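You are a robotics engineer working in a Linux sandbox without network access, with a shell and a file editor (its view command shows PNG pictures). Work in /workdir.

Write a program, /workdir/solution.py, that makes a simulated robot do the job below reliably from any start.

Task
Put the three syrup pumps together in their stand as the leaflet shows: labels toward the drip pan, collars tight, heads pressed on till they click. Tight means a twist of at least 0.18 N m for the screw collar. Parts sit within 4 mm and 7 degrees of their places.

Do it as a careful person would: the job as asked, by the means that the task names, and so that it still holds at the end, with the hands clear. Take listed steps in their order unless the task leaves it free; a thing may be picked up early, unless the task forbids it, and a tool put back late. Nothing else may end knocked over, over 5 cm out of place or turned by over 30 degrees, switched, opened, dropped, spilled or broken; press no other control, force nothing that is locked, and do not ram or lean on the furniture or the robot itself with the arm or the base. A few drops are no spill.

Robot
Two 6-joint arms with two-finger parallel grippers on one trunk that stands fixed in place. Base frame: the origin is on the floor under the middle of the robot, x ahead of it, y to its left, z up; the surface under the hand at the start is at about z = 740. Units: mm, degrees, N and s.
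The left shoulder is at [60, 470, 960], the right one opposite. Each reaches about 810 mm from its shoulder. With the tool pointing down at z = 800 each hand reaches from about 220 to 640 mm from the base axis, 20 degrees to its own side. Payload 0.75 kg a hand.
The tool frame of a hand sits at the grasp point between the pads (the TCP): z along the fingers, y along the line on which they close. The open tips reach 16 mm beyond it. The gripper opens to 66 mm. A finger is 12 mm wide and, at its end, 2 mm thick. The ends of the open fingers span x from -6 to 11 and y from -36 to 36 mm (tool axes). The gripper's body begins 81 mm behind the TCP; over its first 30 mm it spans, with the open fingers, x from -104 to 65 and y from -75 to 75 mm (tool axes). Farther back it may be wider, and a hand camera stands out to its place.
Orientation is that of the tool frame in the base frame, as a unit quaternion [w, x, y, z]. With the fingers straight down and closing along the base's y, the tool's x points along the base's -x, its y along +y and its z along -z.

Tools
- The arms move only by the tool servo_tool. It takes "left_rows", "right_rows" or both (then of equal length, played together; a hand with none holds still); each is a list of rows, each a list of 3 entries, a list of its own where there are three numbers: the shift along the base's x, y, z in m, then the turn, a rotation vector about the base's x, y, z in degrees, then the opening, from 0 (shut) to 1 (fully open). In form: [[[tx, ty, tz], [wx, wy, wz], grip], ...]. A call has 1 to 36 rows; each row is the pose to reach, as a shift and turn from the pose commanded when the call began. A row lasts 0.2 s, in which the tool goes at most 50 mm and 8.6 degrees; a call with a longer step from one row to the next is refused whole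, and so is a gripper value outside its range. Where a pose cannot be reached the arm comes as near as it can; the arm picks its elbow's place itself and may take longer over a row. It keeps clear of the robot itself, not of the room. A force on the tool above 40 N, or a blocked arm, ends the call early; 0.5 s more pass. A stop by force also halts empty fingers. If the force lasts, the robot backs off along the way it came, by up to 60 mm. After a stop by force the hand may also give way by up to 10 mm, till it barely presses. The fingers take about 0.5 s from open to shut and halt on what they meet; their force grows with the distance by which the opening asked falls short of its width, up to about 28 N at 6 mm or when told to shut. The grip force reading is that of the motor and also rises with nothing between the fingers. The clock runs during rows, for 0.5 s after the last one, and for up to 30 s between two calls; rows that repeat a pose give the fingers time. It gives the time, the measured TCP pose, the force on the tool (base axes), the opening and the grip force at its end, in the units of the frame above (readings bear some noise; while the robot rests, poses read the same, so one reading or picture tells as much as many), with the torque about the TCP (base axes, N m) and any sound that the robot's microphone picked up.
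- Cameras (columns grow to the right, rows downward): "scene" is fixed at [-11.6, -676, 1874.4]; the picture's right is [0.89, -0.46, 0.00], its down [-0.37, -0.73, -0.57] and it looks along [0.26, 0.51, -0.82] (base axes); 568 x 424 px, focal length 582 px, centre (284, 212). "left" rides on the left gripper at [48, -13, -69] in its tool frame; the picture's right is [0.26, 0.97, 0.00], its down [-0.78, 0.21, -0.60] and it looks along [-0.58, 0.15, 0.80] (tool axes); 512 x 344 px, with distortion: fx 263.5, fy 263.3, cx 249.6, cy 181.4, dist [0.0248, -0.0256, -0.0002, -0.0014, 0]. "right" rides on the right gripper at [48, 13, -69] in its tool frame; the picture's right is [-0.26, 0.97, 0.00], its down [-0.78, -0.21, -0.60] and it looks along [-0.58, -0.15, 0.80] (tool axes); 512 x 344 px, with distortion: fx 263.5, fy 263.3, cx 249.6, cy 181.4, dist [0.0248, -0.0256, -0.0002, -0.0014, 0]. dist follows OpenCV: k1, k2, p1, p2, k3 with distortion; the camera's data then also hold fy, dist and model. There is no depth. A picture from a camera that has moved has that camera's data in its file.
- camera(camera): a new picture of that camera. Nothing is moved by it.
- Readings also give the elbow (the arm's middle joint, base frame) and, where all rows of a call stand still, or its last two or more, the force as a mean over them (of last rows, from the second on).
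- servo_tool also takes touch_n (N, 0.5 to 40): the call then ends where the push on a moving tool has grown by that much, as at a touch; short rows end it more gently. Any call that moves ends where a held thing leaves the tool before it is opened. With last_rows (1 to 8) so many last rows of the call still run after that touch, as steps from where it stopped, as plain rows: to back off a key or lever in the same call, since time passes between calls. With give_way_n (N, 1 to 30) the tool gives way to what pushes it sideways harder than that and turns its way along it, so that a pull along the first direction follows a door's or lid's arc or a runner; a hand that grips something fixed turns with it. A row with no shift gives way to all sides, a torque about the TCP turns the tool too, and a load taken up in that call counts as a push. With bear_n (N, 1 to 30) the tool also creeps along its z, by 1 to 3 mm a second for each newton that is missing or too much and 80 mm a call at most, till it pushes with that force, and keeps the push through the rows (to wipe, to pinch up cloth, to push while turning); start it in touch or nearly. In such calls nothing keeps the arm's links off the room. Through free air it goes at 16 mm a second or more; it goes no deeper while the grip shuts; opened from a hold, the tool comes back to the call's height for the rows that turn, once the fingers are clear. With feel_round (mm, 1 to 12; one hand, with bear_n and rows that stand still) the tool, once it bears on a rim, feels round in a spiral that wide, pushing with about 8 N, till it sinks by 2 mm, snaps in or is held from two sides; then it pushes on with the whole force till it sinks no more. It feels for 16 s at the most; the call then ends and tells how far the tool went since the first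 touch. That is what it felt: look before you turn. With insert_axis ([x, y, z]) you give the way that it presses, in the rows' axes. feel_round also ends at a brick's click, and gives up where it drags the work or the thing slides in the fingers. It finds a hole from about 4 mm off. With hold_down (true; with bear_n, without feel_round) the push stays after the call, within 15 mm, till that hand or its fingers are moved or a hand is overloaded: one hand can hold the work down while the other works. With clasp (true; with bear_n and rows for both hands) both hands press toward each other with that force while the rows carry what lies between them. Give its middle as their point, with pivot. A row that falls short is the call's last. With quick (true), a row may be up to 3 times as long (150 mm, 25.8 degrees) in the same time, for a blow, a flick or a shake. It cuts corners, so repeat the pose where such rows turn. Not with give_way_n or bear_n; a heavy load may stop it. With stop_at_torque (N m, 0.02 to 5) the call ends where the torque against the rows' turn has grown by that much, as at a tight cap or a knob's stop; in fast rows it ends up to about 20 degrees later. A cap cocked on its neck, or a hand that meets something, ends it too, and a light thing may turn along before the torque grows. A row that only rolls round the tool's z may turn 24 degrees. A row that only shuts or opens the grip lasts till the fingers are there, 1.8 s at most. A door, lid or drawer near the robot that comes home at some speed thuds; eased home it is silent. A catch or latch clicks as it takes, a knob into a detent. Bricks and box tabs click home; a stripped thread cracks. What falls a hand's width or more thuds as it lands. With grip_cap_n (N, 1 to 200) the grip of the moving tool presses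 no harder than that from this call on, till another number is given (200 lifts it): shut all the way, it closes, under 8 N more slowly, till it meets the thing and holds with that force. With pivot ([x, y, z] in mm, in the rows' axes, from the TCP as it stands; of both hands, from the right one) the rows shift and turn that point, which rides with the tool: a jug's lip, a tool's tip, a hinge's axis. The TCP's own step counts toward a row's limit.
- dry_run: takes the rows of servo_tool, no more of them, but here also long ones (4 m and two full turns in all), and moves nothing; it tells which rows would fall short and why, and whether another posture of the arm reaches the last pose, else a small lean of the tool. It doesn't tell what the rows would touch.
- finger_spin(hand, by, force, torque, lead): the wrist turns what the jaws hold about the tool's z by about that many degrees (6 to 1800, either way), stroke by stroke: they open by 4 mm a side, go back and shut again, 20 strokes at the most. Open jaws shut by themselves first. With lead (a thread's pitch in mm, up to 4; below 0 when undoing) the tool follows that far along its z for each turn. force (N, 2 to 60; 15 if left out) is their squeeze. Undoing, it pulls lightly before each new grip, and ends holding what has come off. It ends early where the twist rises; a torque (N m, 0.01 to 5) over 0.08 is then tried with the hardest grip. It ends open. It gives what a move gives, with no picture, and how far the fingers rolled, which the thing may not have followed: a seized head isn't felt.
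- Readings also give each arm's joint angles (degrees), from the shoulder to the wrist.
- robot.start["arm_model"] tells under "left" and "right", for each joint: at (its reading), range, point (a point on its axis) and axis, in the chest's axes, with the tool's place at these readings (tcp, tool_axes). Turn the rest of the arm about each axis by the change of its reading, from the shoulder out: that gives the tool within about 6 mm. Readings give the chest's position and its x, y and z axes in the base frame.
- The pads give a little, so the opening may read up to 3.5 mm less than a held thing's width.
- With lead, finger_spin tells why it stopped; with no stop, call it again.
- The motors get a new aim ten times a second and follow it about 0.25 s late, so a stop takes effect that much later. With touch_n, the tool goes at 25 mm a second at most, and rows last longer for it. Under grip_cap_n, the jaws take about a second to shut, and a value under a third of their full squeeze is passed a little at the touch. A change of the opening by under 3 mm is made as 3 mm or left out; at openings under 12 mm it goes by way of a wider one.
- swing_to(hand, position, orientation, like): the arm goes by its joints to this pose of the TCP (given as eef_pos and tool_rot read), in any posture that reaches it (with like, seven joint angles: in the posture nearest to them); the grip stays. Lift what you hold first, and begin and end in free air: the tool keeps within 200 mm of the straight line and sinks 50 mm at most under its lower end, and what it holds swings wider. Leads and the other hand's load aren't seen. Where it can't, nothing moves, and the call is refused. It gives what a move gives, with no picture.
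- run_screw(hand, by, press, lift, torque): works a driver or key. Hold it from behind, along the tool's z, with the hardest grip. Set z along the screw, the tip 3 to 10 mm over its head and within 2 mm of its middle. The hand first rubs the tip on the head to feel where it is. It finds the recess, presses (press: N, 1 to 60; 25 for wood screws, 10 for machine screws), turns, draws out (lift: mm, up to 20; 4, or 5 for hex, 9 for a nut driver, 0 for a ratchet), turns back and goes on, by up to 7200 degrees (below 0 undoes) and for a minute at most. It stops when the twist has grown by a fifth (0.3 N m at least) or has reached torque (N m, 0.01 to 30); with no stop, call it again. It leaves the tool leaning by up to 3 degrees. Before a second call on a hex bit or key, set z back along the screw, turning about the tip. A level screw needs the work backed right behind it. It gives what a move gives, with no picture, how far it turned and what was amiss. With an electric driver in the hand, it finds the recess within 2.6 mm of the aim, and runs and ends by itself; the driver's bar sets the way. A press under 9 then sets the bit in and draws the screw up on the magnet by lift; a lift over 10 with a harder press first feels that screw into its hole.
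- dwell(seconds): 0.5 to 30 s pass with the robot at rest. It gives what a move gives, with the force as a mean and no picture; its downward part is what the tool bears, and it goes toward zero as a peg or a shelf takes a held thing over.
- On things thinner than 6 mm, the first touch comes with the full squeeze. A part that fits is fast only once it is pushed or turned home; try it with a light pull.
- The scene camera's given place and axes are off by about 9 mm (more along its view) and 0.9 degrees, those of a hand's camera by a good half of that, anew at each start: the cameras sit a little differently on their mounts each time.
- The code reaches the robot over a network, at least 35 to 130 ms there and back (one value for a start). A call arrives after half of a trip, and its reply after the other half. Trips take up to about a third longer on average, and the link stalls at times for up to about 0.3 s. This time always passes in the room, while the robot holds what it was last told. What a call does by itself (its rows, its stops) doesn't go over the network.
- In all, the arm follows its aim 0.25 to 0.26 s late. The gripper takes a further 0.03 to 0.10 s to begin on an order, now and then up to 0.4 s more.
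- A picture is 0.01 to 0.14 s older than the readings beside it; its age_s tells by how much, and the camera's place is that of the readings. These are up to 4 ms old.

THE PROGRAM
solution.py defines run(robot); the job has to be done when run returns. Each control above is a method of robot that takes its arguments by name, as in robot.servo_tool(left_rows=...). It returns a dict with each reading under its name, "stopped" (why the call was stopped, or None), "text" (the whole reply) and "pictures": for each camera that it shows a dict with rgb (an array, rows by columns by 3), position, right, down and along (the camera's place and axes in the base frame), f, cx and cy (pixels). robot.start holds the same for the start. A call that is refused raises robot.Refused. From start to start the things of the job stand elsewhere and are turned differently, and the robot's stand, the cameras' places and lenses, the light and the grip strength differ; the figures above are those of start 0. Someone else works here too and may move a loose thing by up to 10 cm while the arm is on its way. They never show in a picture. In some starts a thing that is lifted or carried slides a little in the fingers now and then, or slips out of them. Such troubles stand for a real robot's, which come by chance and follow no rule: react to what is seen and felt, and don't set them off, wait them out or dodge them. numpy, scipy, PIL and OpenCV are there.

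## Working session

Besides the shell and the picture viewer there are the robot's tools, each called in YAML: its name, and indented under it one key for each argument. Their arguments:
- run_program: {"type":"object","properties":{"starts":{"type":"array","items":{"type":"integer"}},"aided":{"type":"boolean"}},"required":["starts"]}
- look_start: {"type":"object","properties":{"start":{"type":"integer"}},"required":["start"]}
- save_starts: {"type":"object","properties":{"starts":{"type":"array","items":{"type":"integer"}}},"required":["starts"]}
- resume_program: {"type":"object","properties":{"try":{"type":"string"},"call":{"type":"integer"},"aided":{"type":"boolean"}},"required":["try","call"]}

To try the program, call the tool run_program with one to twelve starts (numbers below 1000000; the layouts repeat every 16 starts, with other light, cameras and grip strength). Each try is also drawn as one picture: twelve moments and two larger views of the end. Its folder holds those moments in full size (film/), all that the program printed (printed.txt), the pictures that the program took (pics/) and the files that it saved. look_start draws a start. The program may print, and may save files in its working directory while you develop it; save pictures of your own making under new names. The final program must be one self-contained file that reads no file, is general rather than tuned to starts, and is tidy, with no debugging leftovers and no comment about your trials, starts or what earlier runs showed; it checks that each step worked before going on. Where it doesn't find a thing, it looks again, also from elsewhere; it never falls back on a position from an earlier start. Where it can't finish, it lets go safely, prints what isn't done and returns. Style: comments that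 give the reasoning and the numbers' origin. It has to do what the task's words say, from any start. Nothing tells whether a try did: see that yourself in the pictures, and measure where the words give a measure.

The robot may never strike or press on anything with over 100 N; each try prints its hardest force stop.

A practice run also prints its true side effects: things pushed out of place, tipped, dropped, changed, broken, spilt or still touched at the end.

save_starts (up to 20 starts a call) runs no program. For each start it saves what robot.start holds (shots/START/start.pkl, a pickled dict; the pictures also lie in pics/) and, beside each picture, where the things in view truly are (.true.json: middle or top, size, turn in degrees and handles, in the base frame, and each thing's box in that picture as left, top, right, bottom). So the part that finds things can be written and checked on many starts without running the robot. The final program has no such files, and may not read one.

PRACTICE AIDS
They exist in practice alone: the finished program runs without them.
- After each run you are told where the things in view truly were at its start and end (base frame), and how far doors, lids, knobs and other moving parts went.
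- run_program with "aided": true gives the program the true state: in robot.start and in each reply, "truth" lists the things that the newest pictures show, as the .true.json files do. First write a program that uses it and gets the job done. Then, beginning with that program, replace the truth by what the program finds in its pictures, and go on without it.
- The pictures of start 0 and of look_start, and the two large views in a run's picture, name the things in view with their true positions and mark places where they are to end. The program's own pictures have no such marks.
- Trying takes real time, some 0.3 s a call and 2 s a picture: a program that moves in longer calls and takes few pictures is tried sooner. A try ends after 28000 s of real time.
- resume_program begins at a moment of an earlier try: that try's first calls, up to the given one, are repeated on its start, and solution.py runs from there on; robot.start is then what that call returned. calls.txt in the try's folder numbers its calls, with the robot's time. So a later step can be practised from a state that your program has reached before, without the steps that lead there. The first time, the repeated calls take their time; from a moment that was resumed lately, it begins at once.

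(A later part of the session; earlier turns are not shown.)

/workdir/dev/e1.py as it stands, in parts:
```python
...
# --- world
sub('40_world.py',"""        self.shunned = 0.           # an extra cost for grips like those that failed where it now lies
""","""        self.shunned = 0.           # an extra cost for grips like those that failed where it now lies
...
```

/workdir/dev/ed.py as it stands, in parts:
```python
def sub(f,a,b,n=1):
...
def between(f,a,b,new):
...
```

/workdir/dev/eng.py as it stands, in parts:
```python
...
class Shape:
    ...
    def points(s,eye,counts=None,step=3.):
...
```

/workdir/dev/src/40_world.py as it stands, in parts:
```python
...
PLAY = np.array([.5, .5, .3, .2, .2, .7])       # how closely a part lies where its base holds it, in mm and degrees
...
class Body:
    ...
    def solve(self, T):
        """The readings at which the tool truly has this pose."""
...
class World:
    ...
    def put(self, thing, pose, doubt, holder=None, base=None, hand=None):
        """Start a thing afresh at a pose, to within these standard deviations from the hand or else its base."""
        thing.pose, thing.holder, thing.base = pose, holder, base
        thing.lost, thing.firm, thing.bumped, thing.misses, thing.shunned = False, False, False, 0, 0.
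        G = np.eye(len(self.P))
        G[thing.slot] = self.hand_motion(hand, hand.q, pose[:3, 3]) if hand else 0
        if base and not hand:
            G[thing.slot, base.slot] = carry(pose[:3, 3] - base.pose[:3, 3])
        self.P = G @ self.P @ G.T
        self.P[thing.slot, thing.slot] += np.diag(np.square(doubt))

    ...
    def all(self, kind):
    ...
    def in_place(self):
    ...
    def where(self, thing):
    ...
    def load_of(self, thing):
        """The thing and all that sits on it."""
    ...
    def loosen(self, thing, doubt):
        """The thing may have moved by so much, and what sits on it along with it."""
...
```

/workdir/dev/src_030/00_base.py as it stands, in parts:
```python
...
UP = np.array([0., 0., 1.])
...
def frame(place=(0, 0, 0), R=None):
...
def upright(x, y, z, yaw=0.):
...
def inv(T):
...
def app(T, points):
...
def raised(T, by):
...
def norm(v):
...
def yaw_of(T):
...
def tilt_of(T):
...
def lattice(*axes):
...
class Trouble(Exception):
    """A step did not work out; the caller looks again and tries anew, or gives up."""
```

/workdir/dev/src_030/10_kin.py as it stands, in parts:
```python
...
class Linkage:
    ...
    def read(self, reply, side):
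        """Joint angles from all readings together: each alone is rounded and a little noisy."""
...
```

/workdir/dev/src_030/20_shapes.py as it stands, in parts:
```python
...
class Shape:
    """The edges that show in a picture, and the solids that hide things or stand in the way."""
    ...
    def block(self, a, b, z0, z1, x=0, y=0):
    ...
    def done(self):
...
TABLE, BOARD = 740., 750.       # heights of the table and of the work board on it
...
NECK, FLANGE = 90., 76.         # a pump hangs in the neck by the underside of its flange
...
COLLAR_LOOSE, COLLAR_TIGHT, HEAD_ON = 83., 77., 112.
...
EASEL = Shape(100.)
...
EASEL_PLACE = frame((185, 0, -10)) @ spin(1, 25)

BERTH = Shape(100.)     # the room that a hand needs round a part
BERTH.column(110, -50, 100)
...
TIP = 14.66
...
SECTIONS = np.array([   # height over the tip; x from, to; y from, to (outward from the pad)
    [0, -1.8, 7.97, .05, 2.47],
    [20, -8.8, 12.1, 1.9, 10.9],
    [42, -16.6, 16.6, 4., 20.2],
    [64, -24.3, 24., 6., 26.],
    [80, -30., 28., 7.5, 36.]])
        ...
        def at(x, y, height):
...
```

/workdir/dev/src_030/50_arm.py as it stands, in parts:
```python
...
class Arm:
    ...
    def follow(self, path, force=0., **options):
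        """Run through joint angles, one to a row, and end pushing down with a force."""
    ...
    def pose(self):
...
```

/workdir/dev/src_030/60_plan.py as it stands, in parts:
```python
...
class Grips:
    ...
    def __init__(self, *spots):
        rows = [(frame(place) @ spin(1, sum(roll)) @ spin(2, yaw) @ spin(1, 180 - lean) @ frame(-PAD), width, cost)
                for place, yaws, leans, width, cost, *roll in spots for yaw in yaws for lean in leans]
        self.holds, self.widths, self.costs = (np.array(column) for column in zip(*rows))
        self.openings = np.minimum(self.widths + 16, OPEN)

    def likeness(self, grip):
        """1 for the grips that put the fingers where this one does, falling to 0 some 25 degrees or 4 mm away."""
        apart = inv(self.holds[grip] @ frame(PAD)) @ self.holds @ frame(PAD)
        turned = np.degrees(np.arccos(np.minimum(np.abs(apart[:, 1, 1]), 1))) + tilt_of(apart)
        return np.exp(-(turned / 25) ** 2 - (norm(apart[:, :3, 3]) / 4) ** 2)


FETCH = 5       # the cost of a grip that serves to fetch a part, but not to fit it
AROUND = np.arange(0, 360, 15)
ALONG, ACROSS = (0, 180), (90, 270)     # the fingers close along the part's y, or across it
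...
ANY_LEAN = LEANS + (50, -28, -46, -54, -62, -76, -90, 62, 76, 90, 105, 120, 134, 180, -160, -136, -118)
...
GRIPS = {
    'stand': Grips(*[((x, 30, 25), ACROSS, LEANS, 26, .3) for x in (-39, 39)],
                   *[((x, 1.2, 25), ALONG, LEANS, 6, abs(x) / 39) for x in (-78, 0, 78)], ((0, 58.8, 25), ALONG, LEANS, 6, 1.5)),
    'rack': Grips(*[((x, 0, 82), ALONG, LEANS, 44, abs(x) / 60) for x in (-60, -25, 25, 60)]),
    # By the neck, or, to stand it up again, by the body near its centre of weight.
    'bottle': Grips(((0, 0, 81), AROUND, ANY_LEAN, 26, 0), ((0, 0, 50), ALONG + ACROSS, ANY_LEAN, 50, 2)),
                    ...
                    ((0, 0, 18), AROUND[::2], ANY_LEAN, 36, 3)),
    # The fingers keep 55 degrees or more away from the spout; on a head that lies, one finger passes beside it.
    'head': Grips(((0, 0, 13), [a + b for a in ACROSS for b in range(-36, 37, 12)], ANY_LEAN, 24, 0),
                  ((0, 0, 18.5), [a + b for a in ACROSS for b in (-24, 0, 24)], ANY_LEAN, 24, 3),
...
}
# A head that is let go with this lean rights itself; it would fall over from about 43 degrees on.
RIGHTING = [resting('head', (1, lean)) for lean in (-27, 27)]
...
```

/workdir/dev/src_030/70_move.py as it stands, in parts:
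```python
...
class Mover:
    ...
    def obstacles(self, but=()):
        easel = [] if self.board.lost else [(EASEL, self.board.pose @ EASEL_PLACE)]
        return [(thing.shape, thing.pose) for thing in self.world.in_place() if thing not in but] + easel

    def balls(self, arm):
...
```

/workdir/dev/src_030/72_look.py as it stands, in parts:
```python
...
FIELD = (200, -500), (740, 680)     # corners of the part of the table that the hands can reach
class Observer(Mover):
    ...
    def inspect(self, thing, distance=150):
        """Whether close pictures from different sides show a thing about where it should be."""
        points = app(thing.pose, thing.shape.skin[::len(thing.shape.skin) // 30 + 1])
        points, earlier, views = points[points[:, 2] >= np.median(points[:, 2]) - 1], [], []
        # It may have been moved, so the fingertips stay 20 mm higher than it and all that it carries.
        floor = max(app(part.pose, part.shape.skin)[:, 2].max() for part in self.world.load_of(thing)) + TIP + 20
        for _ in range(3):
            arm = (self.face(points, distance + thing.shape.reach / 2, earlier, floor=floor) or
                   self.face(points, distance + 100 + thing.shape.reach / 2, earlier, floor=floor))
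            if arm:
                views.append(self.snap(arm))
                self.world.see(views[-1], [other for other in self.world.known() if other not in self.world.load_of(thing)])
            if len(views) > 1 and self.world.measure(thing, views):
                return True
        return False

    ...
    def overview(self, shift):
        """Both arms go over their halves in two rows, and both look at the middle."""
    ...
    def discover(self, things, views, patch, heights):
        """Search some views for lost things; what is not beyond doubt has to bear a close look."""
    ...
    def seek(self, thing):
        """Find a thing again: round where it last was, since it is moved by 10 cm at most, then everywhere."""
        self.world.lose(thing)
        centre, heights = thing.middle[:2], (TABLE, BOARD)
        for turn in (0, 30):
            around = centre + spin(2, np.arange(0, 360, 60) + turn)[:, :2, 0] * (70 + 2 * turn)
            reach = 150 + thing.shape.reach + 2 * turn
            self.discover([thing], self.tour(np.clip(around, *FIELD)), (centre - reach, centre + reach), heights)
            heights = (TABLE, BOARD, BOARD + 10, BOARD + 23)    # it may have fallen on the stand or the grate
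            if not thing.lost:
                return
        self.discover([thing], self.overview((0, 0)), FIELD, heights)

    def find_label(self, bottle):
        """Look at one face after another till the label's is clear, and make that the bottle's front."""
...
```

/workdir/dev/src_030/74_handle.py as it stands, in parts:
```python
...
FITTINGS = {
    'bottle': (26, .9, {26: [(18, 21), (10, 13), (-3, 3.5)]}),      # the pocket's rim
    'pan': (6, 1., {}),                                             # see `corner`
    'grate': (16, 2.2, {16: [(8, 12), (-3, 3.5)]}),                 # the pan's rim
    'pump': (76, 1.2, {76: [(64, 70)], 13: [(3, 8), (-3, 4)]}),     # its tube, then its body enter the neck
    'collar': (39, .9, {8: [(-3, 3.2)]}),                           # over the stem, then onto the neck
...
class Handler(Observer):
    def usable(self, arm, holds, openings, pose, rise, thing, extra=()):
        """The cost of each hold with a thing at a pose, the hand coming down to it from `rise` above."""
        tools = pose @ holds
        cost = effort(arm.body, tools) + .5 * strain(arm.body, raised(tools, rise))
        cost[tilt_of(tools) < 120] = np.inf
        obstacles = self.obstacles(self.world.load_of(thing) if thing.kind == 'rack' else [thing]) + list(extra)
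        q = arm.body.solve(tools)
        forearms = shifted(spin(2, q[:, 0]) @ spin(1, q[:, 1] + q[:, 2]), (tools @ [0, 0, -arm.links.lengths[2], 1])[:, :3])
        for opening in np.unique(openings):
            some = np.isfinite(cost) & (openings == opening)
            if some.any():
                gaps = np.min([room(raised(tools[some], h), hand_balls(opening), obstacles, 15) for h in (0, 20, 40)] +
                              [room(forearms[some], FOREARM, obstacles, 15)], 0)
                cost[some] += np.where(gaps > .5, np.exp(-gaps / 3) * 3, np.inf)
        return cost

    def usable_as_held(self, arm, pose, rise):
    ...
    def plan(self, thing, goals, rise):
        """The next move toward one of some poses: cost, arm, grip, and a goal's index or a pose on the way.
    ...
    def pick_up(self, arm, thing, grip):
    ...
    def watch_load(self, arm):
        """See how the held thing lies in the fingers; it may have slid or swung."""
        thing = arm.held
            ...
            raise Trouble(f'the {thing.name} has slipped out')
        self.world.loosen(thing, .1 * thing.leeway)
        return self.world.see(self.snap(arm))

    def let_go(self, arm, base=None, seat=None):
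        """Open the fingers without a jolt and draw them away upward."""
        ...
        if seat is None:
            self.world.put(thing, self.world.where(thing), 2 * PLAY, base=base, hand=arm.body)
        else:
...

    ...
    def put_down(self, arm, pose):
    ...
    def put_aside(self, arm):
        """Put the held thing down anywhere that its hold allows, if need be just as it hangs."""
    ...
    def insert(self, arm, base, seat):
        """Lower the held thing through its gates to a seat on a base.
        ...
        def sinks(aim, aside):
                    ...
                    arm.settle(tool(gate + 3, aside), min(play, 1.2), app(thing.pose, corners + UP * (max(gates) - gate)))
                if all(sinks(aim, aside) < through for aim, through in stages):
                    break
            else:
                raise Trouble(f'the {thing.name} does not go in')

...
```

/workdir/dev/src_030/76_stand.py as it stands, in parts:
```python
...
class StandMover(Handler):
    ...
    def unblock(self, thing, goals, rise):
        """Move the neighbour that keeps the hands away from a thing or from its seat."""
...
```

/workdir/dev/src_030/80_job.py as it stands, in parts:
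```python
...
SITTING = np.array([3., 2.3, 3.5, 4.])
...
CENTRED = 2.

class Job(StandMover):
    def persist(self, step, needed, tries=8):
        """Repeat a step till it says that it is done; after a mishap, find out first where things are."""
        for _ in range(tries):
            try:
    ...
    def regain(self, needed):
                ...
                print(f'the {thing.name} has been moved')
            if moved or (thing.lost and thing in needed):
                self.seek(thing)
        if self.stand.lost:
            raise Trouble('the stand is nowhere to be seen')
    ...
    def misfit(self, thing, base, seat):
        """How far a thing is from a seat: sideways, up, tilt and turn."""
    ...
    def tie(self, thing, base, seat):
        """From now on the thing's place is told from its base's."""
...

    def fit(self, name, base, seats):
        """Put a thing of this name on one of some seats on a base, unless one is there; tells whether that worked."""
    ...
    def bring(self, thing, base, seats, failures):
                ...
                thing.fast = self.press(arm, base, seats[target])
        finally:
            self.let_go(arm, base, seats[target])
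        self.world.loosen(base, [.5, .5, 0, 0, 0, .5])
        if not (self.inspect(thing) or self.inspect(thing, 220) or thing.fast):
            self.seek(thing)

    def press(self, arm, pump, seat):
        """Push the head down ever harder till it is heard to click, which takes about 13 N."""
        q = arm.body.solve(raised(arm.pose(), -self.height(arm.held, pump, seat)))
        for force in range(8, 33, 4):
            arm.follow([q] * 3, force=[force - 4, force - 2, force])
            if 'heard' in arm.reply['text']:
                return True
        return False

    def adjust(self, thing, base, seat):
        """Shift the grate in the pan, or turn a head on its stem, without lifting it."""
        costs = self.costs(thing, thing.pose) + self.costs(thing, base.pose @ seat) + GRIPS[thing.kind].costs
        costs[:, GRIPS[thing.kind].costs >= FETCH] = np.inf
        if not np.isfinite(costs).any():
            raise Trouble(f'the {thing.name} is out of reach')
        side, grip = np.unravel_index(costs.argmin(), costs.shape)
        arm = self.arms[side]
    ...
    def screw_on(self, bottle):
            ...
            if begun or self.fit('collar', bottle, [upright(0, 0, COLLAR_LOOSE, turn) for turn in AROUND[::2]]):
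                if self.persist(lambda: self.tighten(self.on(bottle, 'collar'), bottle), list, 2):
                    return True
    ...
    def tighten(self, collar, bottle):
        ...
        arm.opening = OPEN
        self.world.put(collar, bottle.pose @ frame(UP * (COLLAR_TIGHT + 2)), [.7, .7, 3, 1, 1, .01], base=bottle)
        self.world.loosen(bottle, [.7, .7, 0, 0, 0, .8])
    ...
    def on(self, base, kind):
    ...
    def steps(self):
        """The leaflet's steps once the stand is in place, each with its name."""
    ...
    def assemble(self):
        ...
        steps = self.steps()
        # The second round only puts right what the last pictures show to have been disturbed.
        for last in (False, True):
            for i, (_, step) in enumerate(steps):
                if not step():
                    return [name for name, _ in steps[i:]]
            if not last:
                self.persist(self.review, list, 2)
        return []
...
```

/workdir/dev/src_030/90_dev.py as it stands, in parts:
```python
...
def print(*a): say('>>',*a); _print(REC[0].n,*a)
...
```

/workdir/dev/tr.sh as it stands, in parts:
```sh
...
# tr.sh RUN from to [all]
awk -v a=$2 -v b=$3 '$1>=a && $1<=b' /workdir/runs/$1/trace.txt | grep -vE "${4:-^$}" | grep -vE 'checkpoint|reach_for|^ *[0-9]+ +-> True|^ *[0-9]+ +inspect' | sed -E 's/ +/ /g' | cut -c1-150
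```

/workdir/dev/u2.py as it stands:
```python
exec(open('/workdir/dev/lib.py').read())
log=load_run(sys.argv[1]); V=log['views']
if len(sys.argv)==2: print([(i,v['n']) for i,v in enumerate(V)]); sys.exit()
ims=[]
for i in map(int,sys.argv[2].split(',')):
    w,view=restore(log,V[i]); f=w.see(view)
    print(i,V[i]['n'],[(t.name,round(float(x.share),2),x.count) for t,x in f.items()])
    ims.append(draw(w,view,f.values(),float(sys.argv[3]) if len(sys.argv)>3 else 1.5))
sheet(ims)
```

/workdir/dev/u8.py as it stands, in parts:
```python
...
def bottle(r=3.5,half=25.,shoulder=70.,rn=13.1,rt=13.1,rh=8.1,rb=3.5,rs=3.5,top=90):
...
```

```bash
cd /workdir/dev; cat > m2.py <<'E'
import pickle,numpy as np,collections
np.set_printoptions(precision=2, suppress=True, linewidth=170)
A=pickle.load(open('/tmp/m1_src_030.pkl','rb')); B=pickle.load(open('/tmp/m1_src.pkl','rb'))
print(len(A),len(B))
A={(a[0],a[1],a[2]):a for a in A}
for kind in ('stand','bottle','pan','grate','pump','collar','head'):
  for based in (False,True):
    P=[(A[b[0],b[1],b[2]],b) for b in B if b[3]==kind and b[4]==based and (b[0],b[1],b[2]) in A]
    if not P: continue
    ok=[(a,b) for a,b in P if a[5] and b[5]]
    if not ok: continue
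    f=lambda k: np.sqrt(np.mean([p[k][7]**2 for p in ok],0))
    print(kind,based,len(P),'ok',sum(a[5] for a,b in P),sum(b[5] for a,b in P),'old',f(0),'new',f(1),'dt %.1f %.1f'%(np.mean([a[8] for a,b in P]),np.mean([b[8] for a,b in P])))
for b in B:
    a=A.get((b[0],b[1],b[2]))
    bad=lambda x: x[5] and (np.abs(x[7])>[2.2,2.2,2.2,3.4,3.5]).any()
    if a and (bad(b) or bad(a) or a[5]!=b[5]): print(b[0][-2:],b[1],b[2],int(b[4]),'t%d'%b[9],a[5],a[6],a[7].round(1),'|',b[5],b[6],b[7].round(1))
E
python3 m2.py | cut -c1-200
```

```text
336 336
stand False 42 ok 40 40 old [0.   0.   0.05 0.08 0.  ] new [0.   0.   0.05 0.08 0.  ] dt 1.0 1.0
bottle False 7 ok 6 6 old [2.54 1.6  0.26 0.26 0.86] new [2.38 1.62 0.32 0.14 0.79] dt 1.4 1.5
bottle True 36 ok 36 36 old [0.56 0.64 0.45 0.48 0.79] new [0.55 0.6  0.44 0.24 0.74] dt 0.6 0.4
pan False 4 ok 4 4 old [1.62 0.51 0.23 0.05 0.2 ] new [1.62 0.5  0.24 0.04 0.17] dt 1.4 1.6
pan True 15 ok 15 15 old [1.05 0.66 0.86 1.38 0.54] new [1.14 0.56 0.64 0.62 0.48] dt 0.9 0.6
grate False 1 ok 1 1 old [0.44 2.69 0.13 0.03 0.89] new [0.4  2.79 0.08 0.04 0.88] dt 1.5 1.0
grate True 20 ok 20 20 old [1.2  0.87 1.46 2.65 0.7 ] new [0.62 0.6  0.45 0.44 0.45] dt 0.8 0.5
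pump True 36 ok 36 36 old [0.59 0.62 0.46 0.49 0.  ] new [0.53 0.59 0.46 0.23 0.  ] dt 0.7 0.6
collar False 12 ok 3 4 old [43.29 63.48 36.89 12.18  0.  ] new [43.29 63.48 36.89 12.18  0.  ] dt 1.4 1.4
collar True 77 ok 69 69 old [0.49 0.56 0.54 1.98 0.  ] new [0.5  0.54 0.53 0.6  0.  ] dt 0.5 0.5
head False 51 ok 32 33 old [  0.9    3.     0.57 108.3   20.03] new [0.94 3.11 0.73 0.74 0.64] dt 1.3 2.8
head True 34 ok 30 30 old [0.57 0.6  0.89 1.76 0.74] new [0.58 0.62 0.67 1.46 0.75] dt 1.0 1.0
22 144 head 0 t0 True [0.92 0.92] [-1.2 -2.4  0.2  0.  -0.4] | True [0.91 0.  ] [-1.2 -2.4  0.2  0.  -0.5]
25 79 grate 1 t0 True [0.69 0.84] [1.3 1.7 0.5 8.5 1.2] | True [1. 0.] [ 1.3  0.2 -0.2  0.3  0.9]
31 72 molasses 0 t0 True [0.73 0.86] [ 4.5  2.3  0.1  0.3 -1.2] | True [0.59 0.73 0.86 0.  ] [ 4.5  2.3  0.1  0.3 -1.2]
31 104 molasses 0 t0 True [0.75 0.89] [ 4.2  1.4  0.5  0.5 -0.1] | True [0.85 0.75 0.89 0.  ] [3.6 1.5 0.7 0.1 0.4]
32 21 pan 0 t0 True [0.93 0.89] [-2.4 -0.7 -0.4  0.  -0. ] | True [0.88 0.93 0.  ] [-2.4 -0.7 -0.4  0.  -0. ]
32 132 head 1 t4 True [0.82 0.83] [-0.4 -0.1  0.8 -1.7  0.1] | True [0.8  0.82 0.83 0.  ] [-0.4 -0.1  1.8 -3.6  0.2]
33 26 head 0 t1 False [0.7  0.69] [ -2.    3.4  -9.2 170.6 -33. ] | True [0.7  0.69 0.83 0.47 0.46 0.  ] [ 1.6 -0.8 -1.5 -1.  -0.8]
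33 61 pan 1 t0 True [0.84 0.83] [-0.4  1.  -1.   3.6  0.1] | True [1.01 0.  ] [-0.4  0.6 -0.   0.5  0.4]
33 153 collar 0 t0 False [0.66 0.78] [-25.1 -67.4 -65.2  77.2   0. ] | True [0.66 0.78 0.  ] [ -3.8 -64.9 -76.9  67.9   0. ]
33 202 collar 0 t56 True [0.81 0.9 ] [  0.8 -64.2 -30.1  17.    0. ] | True [0.81 0.9  0.  ] [  0.8 -64.2 -30.1  17.    0. ]
33 280 collar 0 t95 True [0.66 0.79] [ 75.  -89.2 -56.4 -12.5  -0. ] | True [0.66 0.79 0.  ] [ 75.  -89.2 -56.4 -12.5  -0. ]
34 98 head 0 t1 True [0.88 0.88] [-0.7  3.1 -1.1 -0.9 -0.5] | True [0.88 0.88 0.77 0.  ] [-0.7  3.1 -1.1 -0.9 -0.5]
35 24 head 0 t26 True [0.8 0.8] [ -1.3  -0.5  -0.5 126.8 -24.3] | True [0.8  0.8  0.92 0.45 0.  ] [-1.8  0.2  1.2  1.2  2.1]
35 62 grate 1 t0 True [0.88 0.73] [-0.6 -1.6  4.   4.7  1.6] | True [1. 0.] [-0.3 -1.1  0.2  0.3  0.8]
35 141 head 1 t1 True [0.79 0.8 ] [0.1 0.1 3.3 5.9 0.5] | True [0.85 0.79 0.8  0.  ] [-0.2 -0.3  0.4 -0.5 -0.2]
35 145 head 0 t1 True [0.65 0.83] [  1.1  -4.2  -0.1 172.3 -28.7] | True [0.65 0.83 0.88 0.58 0.55 0.  ] [ 0.6 -4.  -1.  -1.  -0.7]
35 147 head 0 t1 True [0.82 0.8 ] [  0.9  -4.3  -0.1 173.1  -7.6] | True [0.82 0.8  0.89 0.64 0.58 0.  ] [ 0.7 -4.3 -1.  -1.  -0.6]
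35 149 head 0 t1 True [0.78 0.8 ] [  0.6  -4.1   0.5 172.5  -7.7] | True [0.78 0.8  0.88 0.54 0.49 0.  ] [ 1.  -4.9 -0.9 -0.9 -0.5]
35 151 head 0 t1 True [0.8 0.8] [  1.1  -4.3   0.7 172.  -36.8] | True [0.8  0.8  0.88 0.59 0.65 0.  ] [ 1.  -5.  -0.8 -0.9 -0.4]
35 153 head 0 t1 True [0.78 0.79] [  0.6  -4.5   0.4 173.1  36.1] | True [0.78 0.79 0.88 0.48 0.52 0.  ] [ 0.6 -4.3 -0.6 -0.9 -0.4]
35 155 head 0 t1 True [0.82 0.79] [  0.3  -4.2   0.7 172.7 -42.5] | True [0.82 0.79 0.9  0.52 0.54 0.  ] [ 0.8 -4.6 -0.8 -0.9 -0.4]
35 157 head 0 t1 True [0.78 0.8 ] [  0.5  -4.4   0.2 173.6 -37.6] | True [0.78 0.8  0.88 0.48 0.54 0.  ] [ 0.6 -4.1 -0.7 -0.9 -0.5]
35 159 head 0 t1 True [0.79 0.78] [  0.2  -4.2   0.5 173.6 -22.5] | True [0.79 0.78 0.89 0.47 0.55 0.  ] [ 0.7 -4.5 -0.8 -0.9 -0.5]
35 161 head 0 t1 True [0.81 0.81] [  1.   -4.2   0.7 172.3 -23.9] | True [0.81 0.81 0.89 0.6  0.54 0.  ] [ 0.8 -5.  -0.8 -0.9 -0.4]
35 163 head 0 t1 True [0.8  0.82] [  0.3  -4.2   0.1 173.7  38.5] | True [0.8  0.82 0.87 0.48 0.54 0.  ] [ 0.4 -4.1 -0.7 -0.9 -0.4]
35 165 head 0 t1 True [0.81 0.8 ] [  0.6  -4.3  -0.2 173.6  40.3] | True [0.81 0.8  0.89 0.48 0.59 0.  ] [ 0.9 -4.5 -0.9 -0.9 -0.5]
35 167 head 0 t1 True [0.82 0.82] [  0.5  -2.8  -0.3 173.9  35.2] | True [0.82 0.82 0.9  0.57 0.45 0.  ] [ 0.3 -2.7 -0.3 -1.  -0.2]
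36 61 pan 1 t2 True [0.92 0.92] [ 0.5  0.1 -1.7  0.1  0.7] | True [0.93 0.  ] [-2.8 -0.1 -1.6 -1.8  0.6]
36 67 grate 0 t0 True [0.88 0.87] [ 0.4  2.7 -0.1  0.   0.9] | True [0.89 0.88 0.  ] [ 0.4  2.8 -0.1  0.   0.9]
36 136 head 1 t5 True [0.88 0.89] [-0.2  0.9  0.1 -2.4 -1. ] | True [0.86 0.88 0.89 0.  ] [-0.1  0.9  0.  -4.6 -1.6]
42 127 head 0 t0 True [0.91 0.91] [ 0.3  5.5 -0.1  0.  -0.7] | True [0.91 0.  ] [ 0.3  5.5 -0.1  0.  -0.7]
42 134 head 1 t0 True [0.81 0.75] [-0.4  0.8  0.8  4.6 -0.6] | True [0.83 0.81 0.75 0.  ] [-0.6  0.6  0.7  0.4 -1.2]
43 98 collar 1 t0 True [0.88 0.87] [-0.2 -0.5 -0.6  3.4  0. ] | True [0.89 0.88 0.87 0.  ] [ 0.  -0.2 -0.2  0.2  0. ]
43 155 head 0 t0 True [0.93 0.92] [-0.9  3.6 -0.3  0.  -0.4] | True [0.93 0.  ] [-0.9  3.6 -0.2  0.  -0.3]
46 77 grate 1 t0 True [0.95 0.99] [ 0.3 -1.3 -2.5  2.   0.2] | True [0.94 0.  ] [ 0.3 -0.6 -0.7  0.1 -0.1]
46 190 grate 1 t0 True [0.88 0.81] [ 1.  -1.2  4.   4.3 -1.8] | True [0.88 0.88 0.81 0.  ] [ 0.4 -0.8  1.2  0.3 -0.9]
46 202 grate 1 t0 True [0.89 0.87] [ 4.5 -1.7  1.4  1.9 -1. ] | True [0.89 0.89 0.87 0.  ] [ 0.3 -1.1  0.8  0.2 -0.3]
```

```bash
cd /workdir/dev; python3 fin.py 030_start32 030_start36 030_start25 030_start31 030_start34 030_start40 030_start42 030_start43; python3 tru.py 030_start36 58,70 'drip pan' 200 | cut -c1-200;  grep -n -A22 "STEP pan" /workdir/runs/030_start36/trace.txt | cut -c1-170 | grep -v checkpoint; python3 u2.py 030_start36 60,61 1.6
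```

```text
030_start32 bott-1(-1 31 53 y0 t0) bott+0(-1 31 53 y0 t0) bott+1(-1 31 53 y0 t0) coll-1(-1 31 94 y0 t0) coll+0(-1 31 94 y0 t0) coll+1(-1 31 94 y0 t0) grat+0(-0 -35 26 y1 t0) head-1(-2 10 130 y-2 t0) head+0(-2 11 131 y1 t1) head+1(-1 11 129 y1 t3) pan+0(1 -36 18 y1 t0) pump-1(-1 30 76 y0 t0) pump+0(-2 31 76 y0 t0) pump+1(-2 31 76 y-0 t0)
030_start36 bott-1(0 29 53 y-1 t0) bott+0(1 29 53 y0 t0) bott+1(0 29 53 y0 t0) coll-1(0 29 94 y-0 t0) coll+0(1 29 94 y-0 t0) coll+1(0 29 94 y-0 t0) grat+0(-2 -36 26 y0 t0) head-1(1 10 130 y0 t1) head+0(1 8 130 y0 t1) head+1(-0 10 131 y1 t3) pan+0(-1 -36 18 y0 t0) pump-1(0 30 76 y0 t0) pump+0(1 29 76 y0 t0) pump+1(0 29 76 y0 t0)
030_start25 bott-1(-0 29 53 y0 t0) bott+0(-0 30 53 y0 t0) bott+1(0 30 53 y0 t0) coll-1(-0 29 94 y0 t0) coll+0(-0 30 94 y-0 t0) coll+1(0 30 94 y0 t0) grat+0(-0 -35 26 y-1 t0) head-1(-1 10 131 y-1 t1) head+0(0 9 131 y0 t0) head+1(0 9 130 y2 t0) pan+0(1 -35 18 y0 t0) pump-1(-1 29 76 y0 t0) pump+0(0 29 76 y0 t0) pump+1(0 29 76 y0 t0)
030_start31 bott-1(-0 30 53 y0 t0) bott+0(0 30 53 y0 t0) bott+1(-0 30 53 y0 t0) coll-1(-0 30 94 y0 t0) coll+0(0 30 94 y0 t0) coll+1(-0 30 94 y-0 t0) grat+0(-2 -37 26 y0 t0) head-1(1 11 130 y0 t1) head+0(2 11 130 y2 t0) head+1(-2 10 130 y-3 t2) pan+0(-1 -36 18 y0 t0) pump-1(-0 31 76 y-0 t0) pump+0(1 30 76 y-0 t0) pump+1(-0 30 76 y-0 t0)
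030_start34 bott-1(0 29 53 y0 t0) bott+0(0 29 53 y0 t0) bott+1(-1 29 53 y0 t0) coll-1(0 29 94 y0 t0) coll+0(0 29 94 y-0 t0) coll+1(-1 29 94 y-0 t0) grat+0(-1 -37 26 y0 t0) head-1(1 11 131 y1 t2) head+0(-0 9 131 y-1 t1) head+1(-0 9 130 y-2 t1) pan+0(-0 -36 18 y0 t0) pump-1(0 30 76 y0 t0) pump+0(1 28 76 y0 t0) pump+1(0 29 76 y-0 t0)
030_start40 bott-1(1 29 53 y0 t0) bott+0(1 30 53 y0 t0) bott+1(-0 31 53 y0 t0) coll-1(1 29 94 y-0 t0) coll+0(1 30 94 y0 t0) coll+1(-0 31 94 y0 t0) grat+0(1 -37 26 y1 t0) head-1(1 9 130 y2 t2) head+0(1 10 130 y0 t1) head+1(1 11 131 y1 t0) pan+0(0 -36 18 y1 t0) pump-1(1 29 76 y-0 t0) pump+0(-0 30 76 y0 t0) pump+1(1 31 76 y0 t0)
030_start42 bott-1(-0 29 53 y-1 t0) bott+0(0 29 53 y0 t0) bott+1(-0 30 53 y0 t0) coll-1(-0 29 94 y0 t0) coll+0(0 29 94 y-0 t0) coll+1(-0 30 94 y-0 t0) grat+0(0 -37 26 y1 t0) head-1(-0 9 131 y0 t2) head+0(-0 9 130 y0 t0) head+1(-0 10 131 y1 t1) pan+0(1 -37 18 y0 t0) pump-1(-0 29 76 y-0 t0) pump+0(0 29 76 y-0 t0) pump+1(-0 30 76 y-0 t0)
030_start43 bott-1(0 29 53 y0 t0) bott+0(-1 29 53 y1 t0) bott+1(-0 31 53 y0 t0) coll-1(0 29 94 y-0 t0) coll+0(-1 29 94 y-0 t0) coll+1(-0 31 94 y0 t0) grat+0(0 -37 26 y0 t0) head-1(1 9 132 y1 t2) head+0(0 9 131 y1 t1) head+1(0 12 130 y3 t1) pan+0(-1 -36 18 y0 t0) pump-1(1 28 76 y0 t0) pump+0(-1 29 76 y0 t0) pump+1(-1 31 76 y-0 t0)
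58 200 l S(425 46 y77) 
59 202 l S(425 46 y77) pan(-2.1 -35.4 47.0 y-179 t2)
60 215 l S(426 46 y77) pan(-0.9 -36.1 21.0 y-180 t2)
61 217 l S(426 46 y77) pan(-0.9 -36.1 21.0 y-180 t2)
62 219 l S(426 46 y77) pan(-0.9 -36.1 21.0 y-180 t2)
63 221 l S(426 46 y77) pan(-0.9 -36.1 21.0 y-180 t2)
64 227 l S(426 46 y77) pan(-0.9 -36.1 21.0 y-180 t2)
65 229 l S(426 46 y77) pan(-0.9 -36.1 21.0 y-180 t2)
66 236 l S(426 46 y77) pan(-0.9 -36.1 20.0 y-180 t2)
67 238 l S(426 46 y77) pan(-0.9 -36.1 20.0 y-180 t2)
68 240 l S(426 46 y77) pan(-0.9 -36.1 20.0 y-180 t2)
69 242 l S(426 46 y77) pan(-0.9 -36.1 20.0 y-180 t2)
70 248 l S(426 46 y77) pan(-0.9 -36.1 20.0 y-180 t2)
135: 190 STEP pan t=457
136- 190 fit pan stand0 [<0 -36 8 y0 t0> <0 -36 8 y180 t0>]
138- 190  plan pan3 -> [4.50 left 64 0]
139- 190  take left pan3 64
140- 190   reach_for left pan3 <33 -23 22 y180 t169> 18.00
141- 192      see 56 l pan3:0.74 grat4:1.10
142- 194      see 57 l pan3:0.76 grat4:1.13
143- 197    -> True
144- 200    see 58 l pan3*:0.81 grat4:1.13
145- 200  insert left stand0 <0 -36 8 y0 t0>
146- 202     see 59 l stan0:0.74 pan3*:0.89
147- 202   corner left <461 40 758 y77 t0>
148- 210  let_go left stand0 <0 -36 8 y0 t0>
149- 213  inspect pan3
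150- 215     see 60 l stan0:0.60? hone5:0.83 must6:0.87 mola7:1.12
151- 217     see 61 l stan0:0.75 must6:1.01
152- 217   measure pan3 [0.92 0.91] True [-0.4 -0.6  1.6 -1.4  1.7  0.7] 
153- 217   -> True
154- 217  tie pan3 [0.75 1.61 2.18 0.73] 
155- 217  -> True
156- 217 STEP grate t=506
157- 217 fit grate pan3 [<0 0 4 y0 t0> <0 0 4 y180 t0>]
--
472: 754 STEP pan t=1594
473- 754 fit pan stand0 [<0 -36 8 y0 t0> <0 -36 8 y180 t0>]
475- 754  tie pan3 [0.97 0.89 0.82 0.12] 
476- 754  -> True
477- 754 STEP grate t=1594
478- 754 fit grate pan3 [<0 0 4 y0 t0> <0 0 4 y180 t0>]
480- 754  tie grate4 [1.11 0.29 1.18 0.48] 
481- 754  -> True
482- 754 STEP molasses pump t=1594
483- 754 fit pump molasses7 [12]
485- 754  -> True
486- 754 STEP mustard pump t=1594
487- 754 fit pump mustard6 [12]
489- 754  -> True
490- 754 STEP honey pump t=1594
491- 754 fit pump honey5 [12]
493- 754  -> True
494- 754 STEP molasses collar t=1594
60 215 [('stand', 0.56, 142), ('rack', 0.77, 205), ('pan', 0.89, 244), ('pump', 0.85, 43), ('pump', 0.84, 61), ('honey', 0.66, 94), ('mustard', 0.74, 131), ('molasses', 0.9, 34), ('head', 0.99, 97), ('head', 0.99, 83), ('collar', 0.84, 116), ('collar', 0.89, 116), ('collar', 0.82, 116), ('board', 0.89, 53)]
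61 217 [('stand', 0.7, 136), ('rack', 0.79, 29), ('pan', 0.89, 292), ('honey', 0.77, 115), ('mustard', 0.85, 83), ('head', 0.96, 107), ('head', 0.98, 83), ('head', 0.92, 70), ('collar', 0.77, 112), ('collar', 0.87, 38), ('collar', 0.84, 107), ('board', 0.81, 35)]
```

View /workdir/dev/v.png

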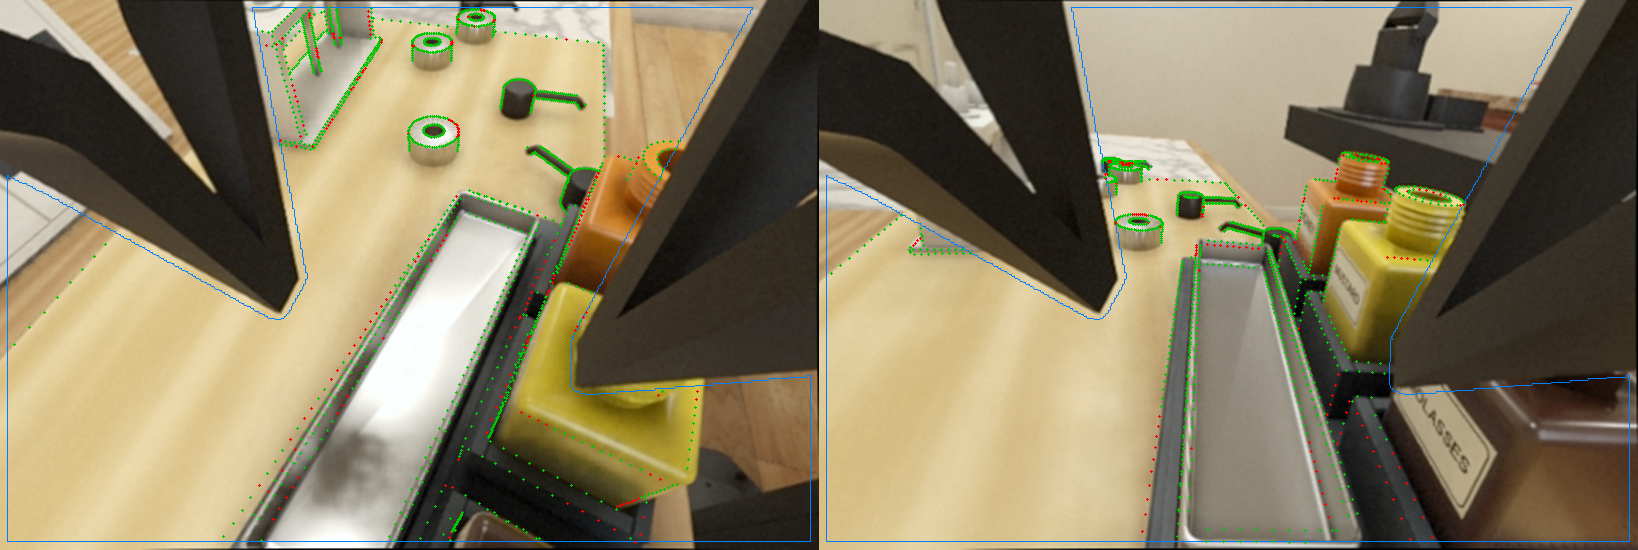

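```bash
cd /workdir/dev; cat > x7.py <<'E'
exec(open('lib.py').read())
G=GRIPS['head']; sp=np.c_[np.zeros(12),np.linspace(-14,-48,12),np.full(12,17.)]
def finger_room(points, width):
    h = TIP - points[..., 2]
    x0, x1, y0, y1 = (np.interp(h, SECTIONS[:, 0], c) for c in SECTIONS[:, 1:].T)
    y = np.abs(points[..., 1]) - width / 2
    return np.max([x0 - points[...,0], points[...,0] - x1, y0 - y, y - y1, -h], 0)
yaws=[a + b for a in ACROSS for b in range(-36, 37, 12)]
print('    ',np.array(ANY_LEAN))
for i,y in enumerate(yaws): print('%4d'%y,np.array([int(np.floor(finger_room(app(inv(G.holds[i*24+j]),sp),23).min()-2.7)) for j in range(24)]))
n=14*24
for i,y in enumerate([a + b for a in ACROSS for b in (-24, 0, 24)]): print('%4d'%y,np.array([int(np.floor(finger_room(app(inv(G.holds[n+i*24+j]),sp),23).min()-2.7)) for j in range(24)]))
n+=6*24
print(np.array([int(np.floor(finger_room(app(inv(G.holds[k]),sp),23).min()-2.7)) for k in range(n,n+46)]))
E
python3 x7.py
```

```text
     [   0   10   20   28   36   44  -12   50  -28  -46  -54  -62  -76  -90   62   76   90  105  120  134  180 -160 -136 -118]
  54 [  1   1   0   0  -1  -2   2  -3   3   2   2   1   0   1  -6 -10 -10  -9  -2   0   2   1   1   2]
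  66 [ 4  4  3  2  2  1  4  0  4  4  3  3  3  3 -3 -6 -6 -7 -1  2  4  3  3  3]
  78 [6 6 6 6 5 5 6 4 6 5 5 5 5 5 3 3 3 3 3 5 6 5 5 5]
  90 [ 9 10 10 10 10 10  9 10  9  8  8  8  8  8 10 10 10 10 10 10  9  8  8  8]
 102 [6 6 6 6 5 5 6 4 6 5 5 5 5 5 3 3 3 3 3 5 6 5 5 5]
 114 [ 4  4  3  2  2  1  4  0  4  4  3  3  3  3 -3 -6 -6 -7 -1  2  4  3  3  3]
 126 [  1   1   0   0  -1  -2   2  -3   3   2   2   1   0   1  -6 -10 -10  -9  -2   0   2   1   1   2]
 234 [  1   1   2   2   2   2   0   2  -2  -5  -6 -10 -10 -10   1   0   1   2   2   1   3   2   1  -1]
 246 [ 4  3  3  4  4  4  3  3  2 -1 -4 -7 -6 -6  3  3  3  4  3  3  4  4  3  1]
 258 [6 6 6 6 6 5 6 5 5 4 3 3 3 3 5 5 5 5 5 5 6 6 6 4]
 270 [ 9  9  9  9  8  8 10  8 10 10 10 10 10 10  8  8  8  8  8  8  9  9 10 10]
 282 [6 6 6 6 6 5 6 5 5 4 3 3 3 3 5 5 5 5 5 5 6 6 6 4]
 294 [ 4  3  3  4  4  4  3  3  2 -1 -4 -7 -6 -6  3  3  3  4  3  3  4  4  3  1]
 306 [  1   1   2   2   2   2   0   2  -2  -5  -6 -10 -10 -10   1   0   1   2   2   1   3   2   1  -1]
  66 [ 4  3  4  4  3  2  4  2  3  2  3  3  3  3  0 -7 -6 -7 -4  0  3  3  3  3]
  90 [ 9  9  9  9 10 10  9 10  8  8  8  8  8  8 10 10 10 10 10 10  9  9  8  8]
 114 [ 4  3  4  4  3  2  4  2  3  2  3  3  3  3  0 -7 -6 -7 -4  0  3  3  3  3]
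 246 [ 3  3  3  3  3  2  3  3  3  1 -1 -3 -7 -6  3  3  3  3  3  3  3  3  1 -2]
 270 [ 9  9  8  8  8  8  9  8  9 10 10 10 10 10  8  8  8  8  8  8  9 10 10 10]
 294 [ 3  3  3  3  3  2  3  3  3  1 -1 -3 -7 -6  3  3  3  3  3  3  3  3  1 -2]
[ 0  2  2  2  1 -1  0  1  2  2  0  0  2  2  2  1 -1  0  1  2  2  0  0  3  2  1  1  2  0  3  2  1  1  2  3  2  0  2  2  0  3  2  0  2  2  0]
```

```bash
cd /workdir/dev; cat > e2.py <<'E'
from ed import *
# the robot's own beam
sub('20_shapes.py',"""BERTH = Shape(100.)""","""BEAM = Shape(100.)      # the beam that carries the arms, with the margin that the robot keeps from it
BEAM.block(190, 600, 800, 850)
BEAM.done()

BERTH = Shape(100.)""")
sub('70_move.py',"""        easel = [] if self.board.lost else [(EASEL, self.board.pose @ EASEL_PLACE)]
        return [(thing.shape, thing.pose) for thing in self.world.in_place() if thing not in but] + easel
""","""        fixed = [(BEAM, np.eye(4))] + [(EASEL, self.board.pose @ EASEL_PLACE)] * (not self.board.lost)
        return [(thing.shape, thing.pose) for thing in self.world.in_place() if thing not in but] + fixed
""")
# fingers against the spout
sub('60_plan.py',"""    def likeness(self, grip):""","""    def keep_off(self, points, radius):
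        \"\"\"Rule out the grips for fitting whose fingers would come within a millimetre of a rod through some points.\"\"\"
        for i in np.flatnonzero(self.costs < FETCH):
            x, y, z = app(inv(self.holds[i]), points).T
            height, aside = TIP - z, np.abs(y) - self.widths[i] / 2
            x0, x1, y0, y1 = (np.interp(height, SECTIONS[:, 0], column) for column in SECTIONS.T[1:])
            spare = np.max([x0 - x, x - x1, y0 - aside, aside - y1, -height], 0).min() - radius
            self.costs[i] += 1.5 / spare ** 2 if spare > 1 else np.inf

    def likeness(self, grip):""")
sub('60_plan.py',"""        self.openings = np.minimum""","""        self.costs = self.costs.astype(float)
        self.openings = np.minimum""")
sub('60_plan.py',"""# A head that is let go with""","""GRIPS['head'].keep_off(lattice([0], np.linspace(-48, -14, 12), [17]), 2.7)     # a finger on the spout would turn it
# A head that is let go with""")
sub('60_plan.py',"""    # The fingers keep 55 degrees or more away from the spout; on a head that lies, one finger passes beside it.
""","""    # By the cap, across the spout; a head that lies is taken with one finger beside the spout, or by the spout.
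""")
# lean at the head's seat
sub('74_handle.py',"""        cost[tilt_of(tools) < 120] = np.inf
""","""        cost[tilt_of(tools) < 120] = np.inf
        if thing.kind == 'head' and pose[2, 3] > BOARD + NECK:      # a hand that leans much presses it askew
            cost += (np.maximum(150 - tilt_of(tools), 0) / 5) ** 2
""")
sub('74_handle.py',"""        self.world.loosen(thing, .1 * thing.leeway)
""","""        self.world.loosen(thing, [.25, .03, .3, .1, .2 + .7 * thing.bumped, .3])
""")
sub('74_handle.py',"""                if all(sinks(aim, aside) < through for aim, through in stages):
                    break
""","""                if all(sinks(aim, aside) < through for aim, through in stages):
                    break
                thing.bumped = True
""")
# seek
sub('72_look.py',"""        self.discover([thing], self.overview((0, 0)), FIELD, heights)
""","""        self.discover([thing], self.overview((0, 0)), FIELD, heights)
        thing.sought = thing.lost
""")
sub('80_job.py',"""            if moved or (thing.lost and thing in needed):
                self.seek(thing)
""","""            # A search that was in vain is repeated only when no like thing is left.
            urgent = not thing.sought or all(other.lost for other in needed if other and other.kind == thing.kind)
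            if moved or (thing.lost and thing in needed and urgent):
                self.seek(thing)
""")
between('80_job.py',"    def fit(self, name, base, seats):","    def press(self","""    def fit(self, name, base, seats, slack=1.):
        \"\"\"Put a thing of this name on one of some seats on a base, unless one is there; tells whether that worked.\"\"\"
        failures = []

        def candidates():
            things = self.world.all(name)
            return ([thing for thing in things if thing.holder or thing.base is base] or
                    [thing for thing in things if thing not in self.world.load_of(self.stand)])

        def step():
            things = [thing for thing in candidates() if not thing.lost]
            if not things:
                raise Trouble(f'the {name} is nowhere to be seen')
            # After a failure with one of some like things, another gets its turn.
            thing = min(things, key=lambda t: norm(t.middle - base.middle) + 500 * failures.count(t))
            if thing.fast and name != 'head':
                return True
            if thing.kind == 'bottle' and not thing.holder:
                self.find_label(thing)
            if not thing.holder:
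                seat = min(seats, key=lambda seat: self.misfit(thing, base, seat)[3])
                aside, up, tilt, turn = self.misfit(thing, base, seat) / (SITTING * max(slack, self.slack))
                inside = thing.fast or (aside < 1.7 and up < 1 and tilt < 1)
                centred = thing.fast or aside < (CENTRED / SITTING[0] if name in ('pan', 'grate') else 1)
                if inside and centred and turn < 1:
                    self.tie(thing, base, seat)
                    return True
                if inside and name in ('grate', 'head'):
                    return self.adjust(thing, base, seat)
            try:
                self.bring(thing, base, seats, failures.count(thing))
            except Trouble:
                failures.append(thing)
                raise
            return False

        return self.persist(step, candidates, 14)

    def bring(self, thing, base, seats, failures):
        \"\"\"One move toward a seat: all the way, or to a place from which the thing can be taken better.\"\"\"
        goals, rise = [base.pose @ seat for seat in seats], FITTINGS[thing.kind][0] + 20
        if thing.holder:
            arm = next(arm for arm in self.arms if arm.held is thing)
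            costs = [self.usable_as_held(arm, goal, rise) for goal in goals]
            # A fresh grip helps most, but a pump that is laid down is hard to take up again.
            worth_a_try = failures % 4 if thing.kind == 'pump' else not thing.bumped and failures % 2
            if not np.isfinite(costs).any() or thing.misses or not worth_a_try:
                return self.put_aside(arm)
            target = np.argmin(costs)
        else:
            cost, arm, grip, target = self.plan(thing, goals, rise)
            if not np.isfinite(cost):
                if failures % 3 == 1:
                    return self.unblock(thing, goals, rise)
                if failures % 3 == 2 and not thing.base:    # its pose may have been mistaken
                    self.seek(thing)
                raise Trouble(f'the {thing.name} seems out of reach')
            self.pick_up(arm, thing, grip)
            if np.ndim(target):
                return self.put_down(arm, target)
        self.insert(arm, base, seats[target])
        if thing.kind == 'head':
            self.press(arm, base, seats[target])
        self.let_go(arm, base, seats[target])
        self.world.loosen(base, [.5, .5, 0, 0, 0, .5])
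        if not (self.inspect(thing) or self.inspect(thing, 220) or thing.fast):
            self.seek(thing)

""")
between('80_job.py',"    def press(self","    def adjust(self","""    def press(self, arm, pump, seat):
        \"\"\"Push the head down ever harder till it is heard to click, which takes about 13 N.\"\"\"
        head = arm.held
        q = arm.body.solve(raised(arm.pose(), -self.height(head, pump, seat)))
        for force in range(8, 33, 4):
            try:
                arm.follow([q] * 3, force=[force - 4, force - 2, force])
            finally:
                head.fast, head.bumped = 'heard' in arm.reply['text'], True
            if head.fast:
                return
        # One that stays at its seat's height may have clicked unheard, and must not be pulled at.
        if abs(self.height(head, pump, seat)) > 2:
            raise Trouble('the head does not click')

""")
sub('80_job.py',"""        finally:
            self.let_go(arm, base)
        self.inspect(thing)
        return False
""","""        finally:
            left = inv(base.pose @ seat) @ self.world.where(thing)
            self.let_go(arm, base, seat @ upright(*left[:2, 3] * (thing.kind == 'grate'), 0, yaw_of(left)))
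        self.inspect(thing)
        return False
""")
between('80_job.py',"        for _ in range(3):\n            collar = self.on","                if self.persist(lambda: self.tighten","""        # The thread catches as soon as the collar lies on it, and lifting it then would lift the bottle.
        # So it is first tried as it lies, even if it looks a little off.
        for slack in (2, 1, 1):
            collar = self.on(bottle, 'collar')
            if collar and collar.fast:
                return True
            begun = collar and (inv(bottle.pose) @ collar.pose)[2, 3] < COLLAR_LOOSE - SITTING[1]
            if begun or self.fit('collar', bottle, [upright(0, 0, COLLAR_LOOSE, turn) for turn in AROUND[::2]], slack):
""")
sub('80_job.py',"""class Job(StandMover):
""","""class Job(StandMover):
    slack = 1.      # a factor on the limits for a seated part

""")
sub('80_job.py',"""        # The second round only puts right what the last pictures show to have been disturbed.
        for last in (False, True):
            for i, (_, step) in enumerate(steps):
                if not step():
                    return [name for name, _ in steps[i:]]
            if not last:
""","""        # The second round only puts right what the last pictures clearly show to have been disturbed.
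        for self.slack in (1, 1.3):
            for i, (_, step) in enumerate(steps):
                if not step():
                    return [name for name, _ in steps[i:]]
            if self.slack == 1:
""")
E
python3 e2.py; grep -n "let_go(" src/*.py
```

```text
src/74_handle.py:144:    def let_go(self, arm, base=None, seat=None):
src/74_handle.py:173:        self.let_go(arm)
src/76_stand.py:138:            self.let_go(arm)
src/80_job.py:151:        self.let_go(arm, base, seats[target])
src/80_job.py:188:            self.let_go(arm, base, seat @ upright(*left[:2, 3] * (thing.kind == 'grate'), 0, yaw_of(left)))
```

```bash
cd /workdir/dev; cat > e3.py <<'E'
from ed import *
between('80_job.py',"        for force in range(8, 33, 4):","        # One that stays at","""        try:
            for force in range(8, 33, 4):
                arm.follow([q] * 3, force=[force - 4, force - 2, force])
                if 'heard' in arm.reply['text']:
                    break
        except Trouble as trouble:
            print('while pressing:', trouble)
        head.fast, head.bumped = 'heard' in arm.reply['text'], True
""")
sub('80_job.py',"        if abs(self.height(head, pump, seat)) > 2:","        if not head.fast and abs(self.height(head, pump, seat)) > 2:")
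sub('74_handle.py',"2 * PLAY, base=base, hand=arm.body)","2 * PLAY, hand=arm.body)")
sub('40_world.py',"        if base and not hand:","        if base:")
sub('80_job.py',"frame(UP * (COLLAR_TIGHT + 2))","frame(UP * (COLLAR_TIGHT + 1))")
E
python3 e3.py; cd /workdir/runs; grep -h '!!' 02[6-9]*/trace.txt 030*/trace.txt | sed -E 's/^ *[0-9]+ +//; s/[0-9]+/N/g' | cut -c1-170 | sort | uniq -c | sort -rn; grep -l "slipped\|left the tool" */trace.txt; grep -h "has been moved" 02[6-9]*/printed.txt 030*/printed.txt | sed -E 's/^[0-9]+ //' | sort | uniq -c
```

```text
     64 !! ['heard: snap'] None
     11 !! [] stopped in row N (right hand): the force on the tool passed its limit at N N (the readings are from after the stop); the commanded pose is now the measured one
      2 !! [] stopped in row N (left hand): the held thing left the tool; the commanded pose is now the measured one
      1 !! [] stopped in row N (left hand): the force on the tool passed its limit at N N (the readings are from after the stop); the commanded pose is now the measured one
      1 !! ['heard: thud'] stopped in row N (left hand): the held thing left the tool; the commanded pose is now the measured one
      1 !! ['heard: pop'] None
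028_start0/trace.txt
029_start18/trace.txt
029_start23/trace.txt
      5 the collar has been moved
      2 the head has been moved
      1 the mustard has been moved
      1 the pan has been moved
      4 the stand has been moved
```

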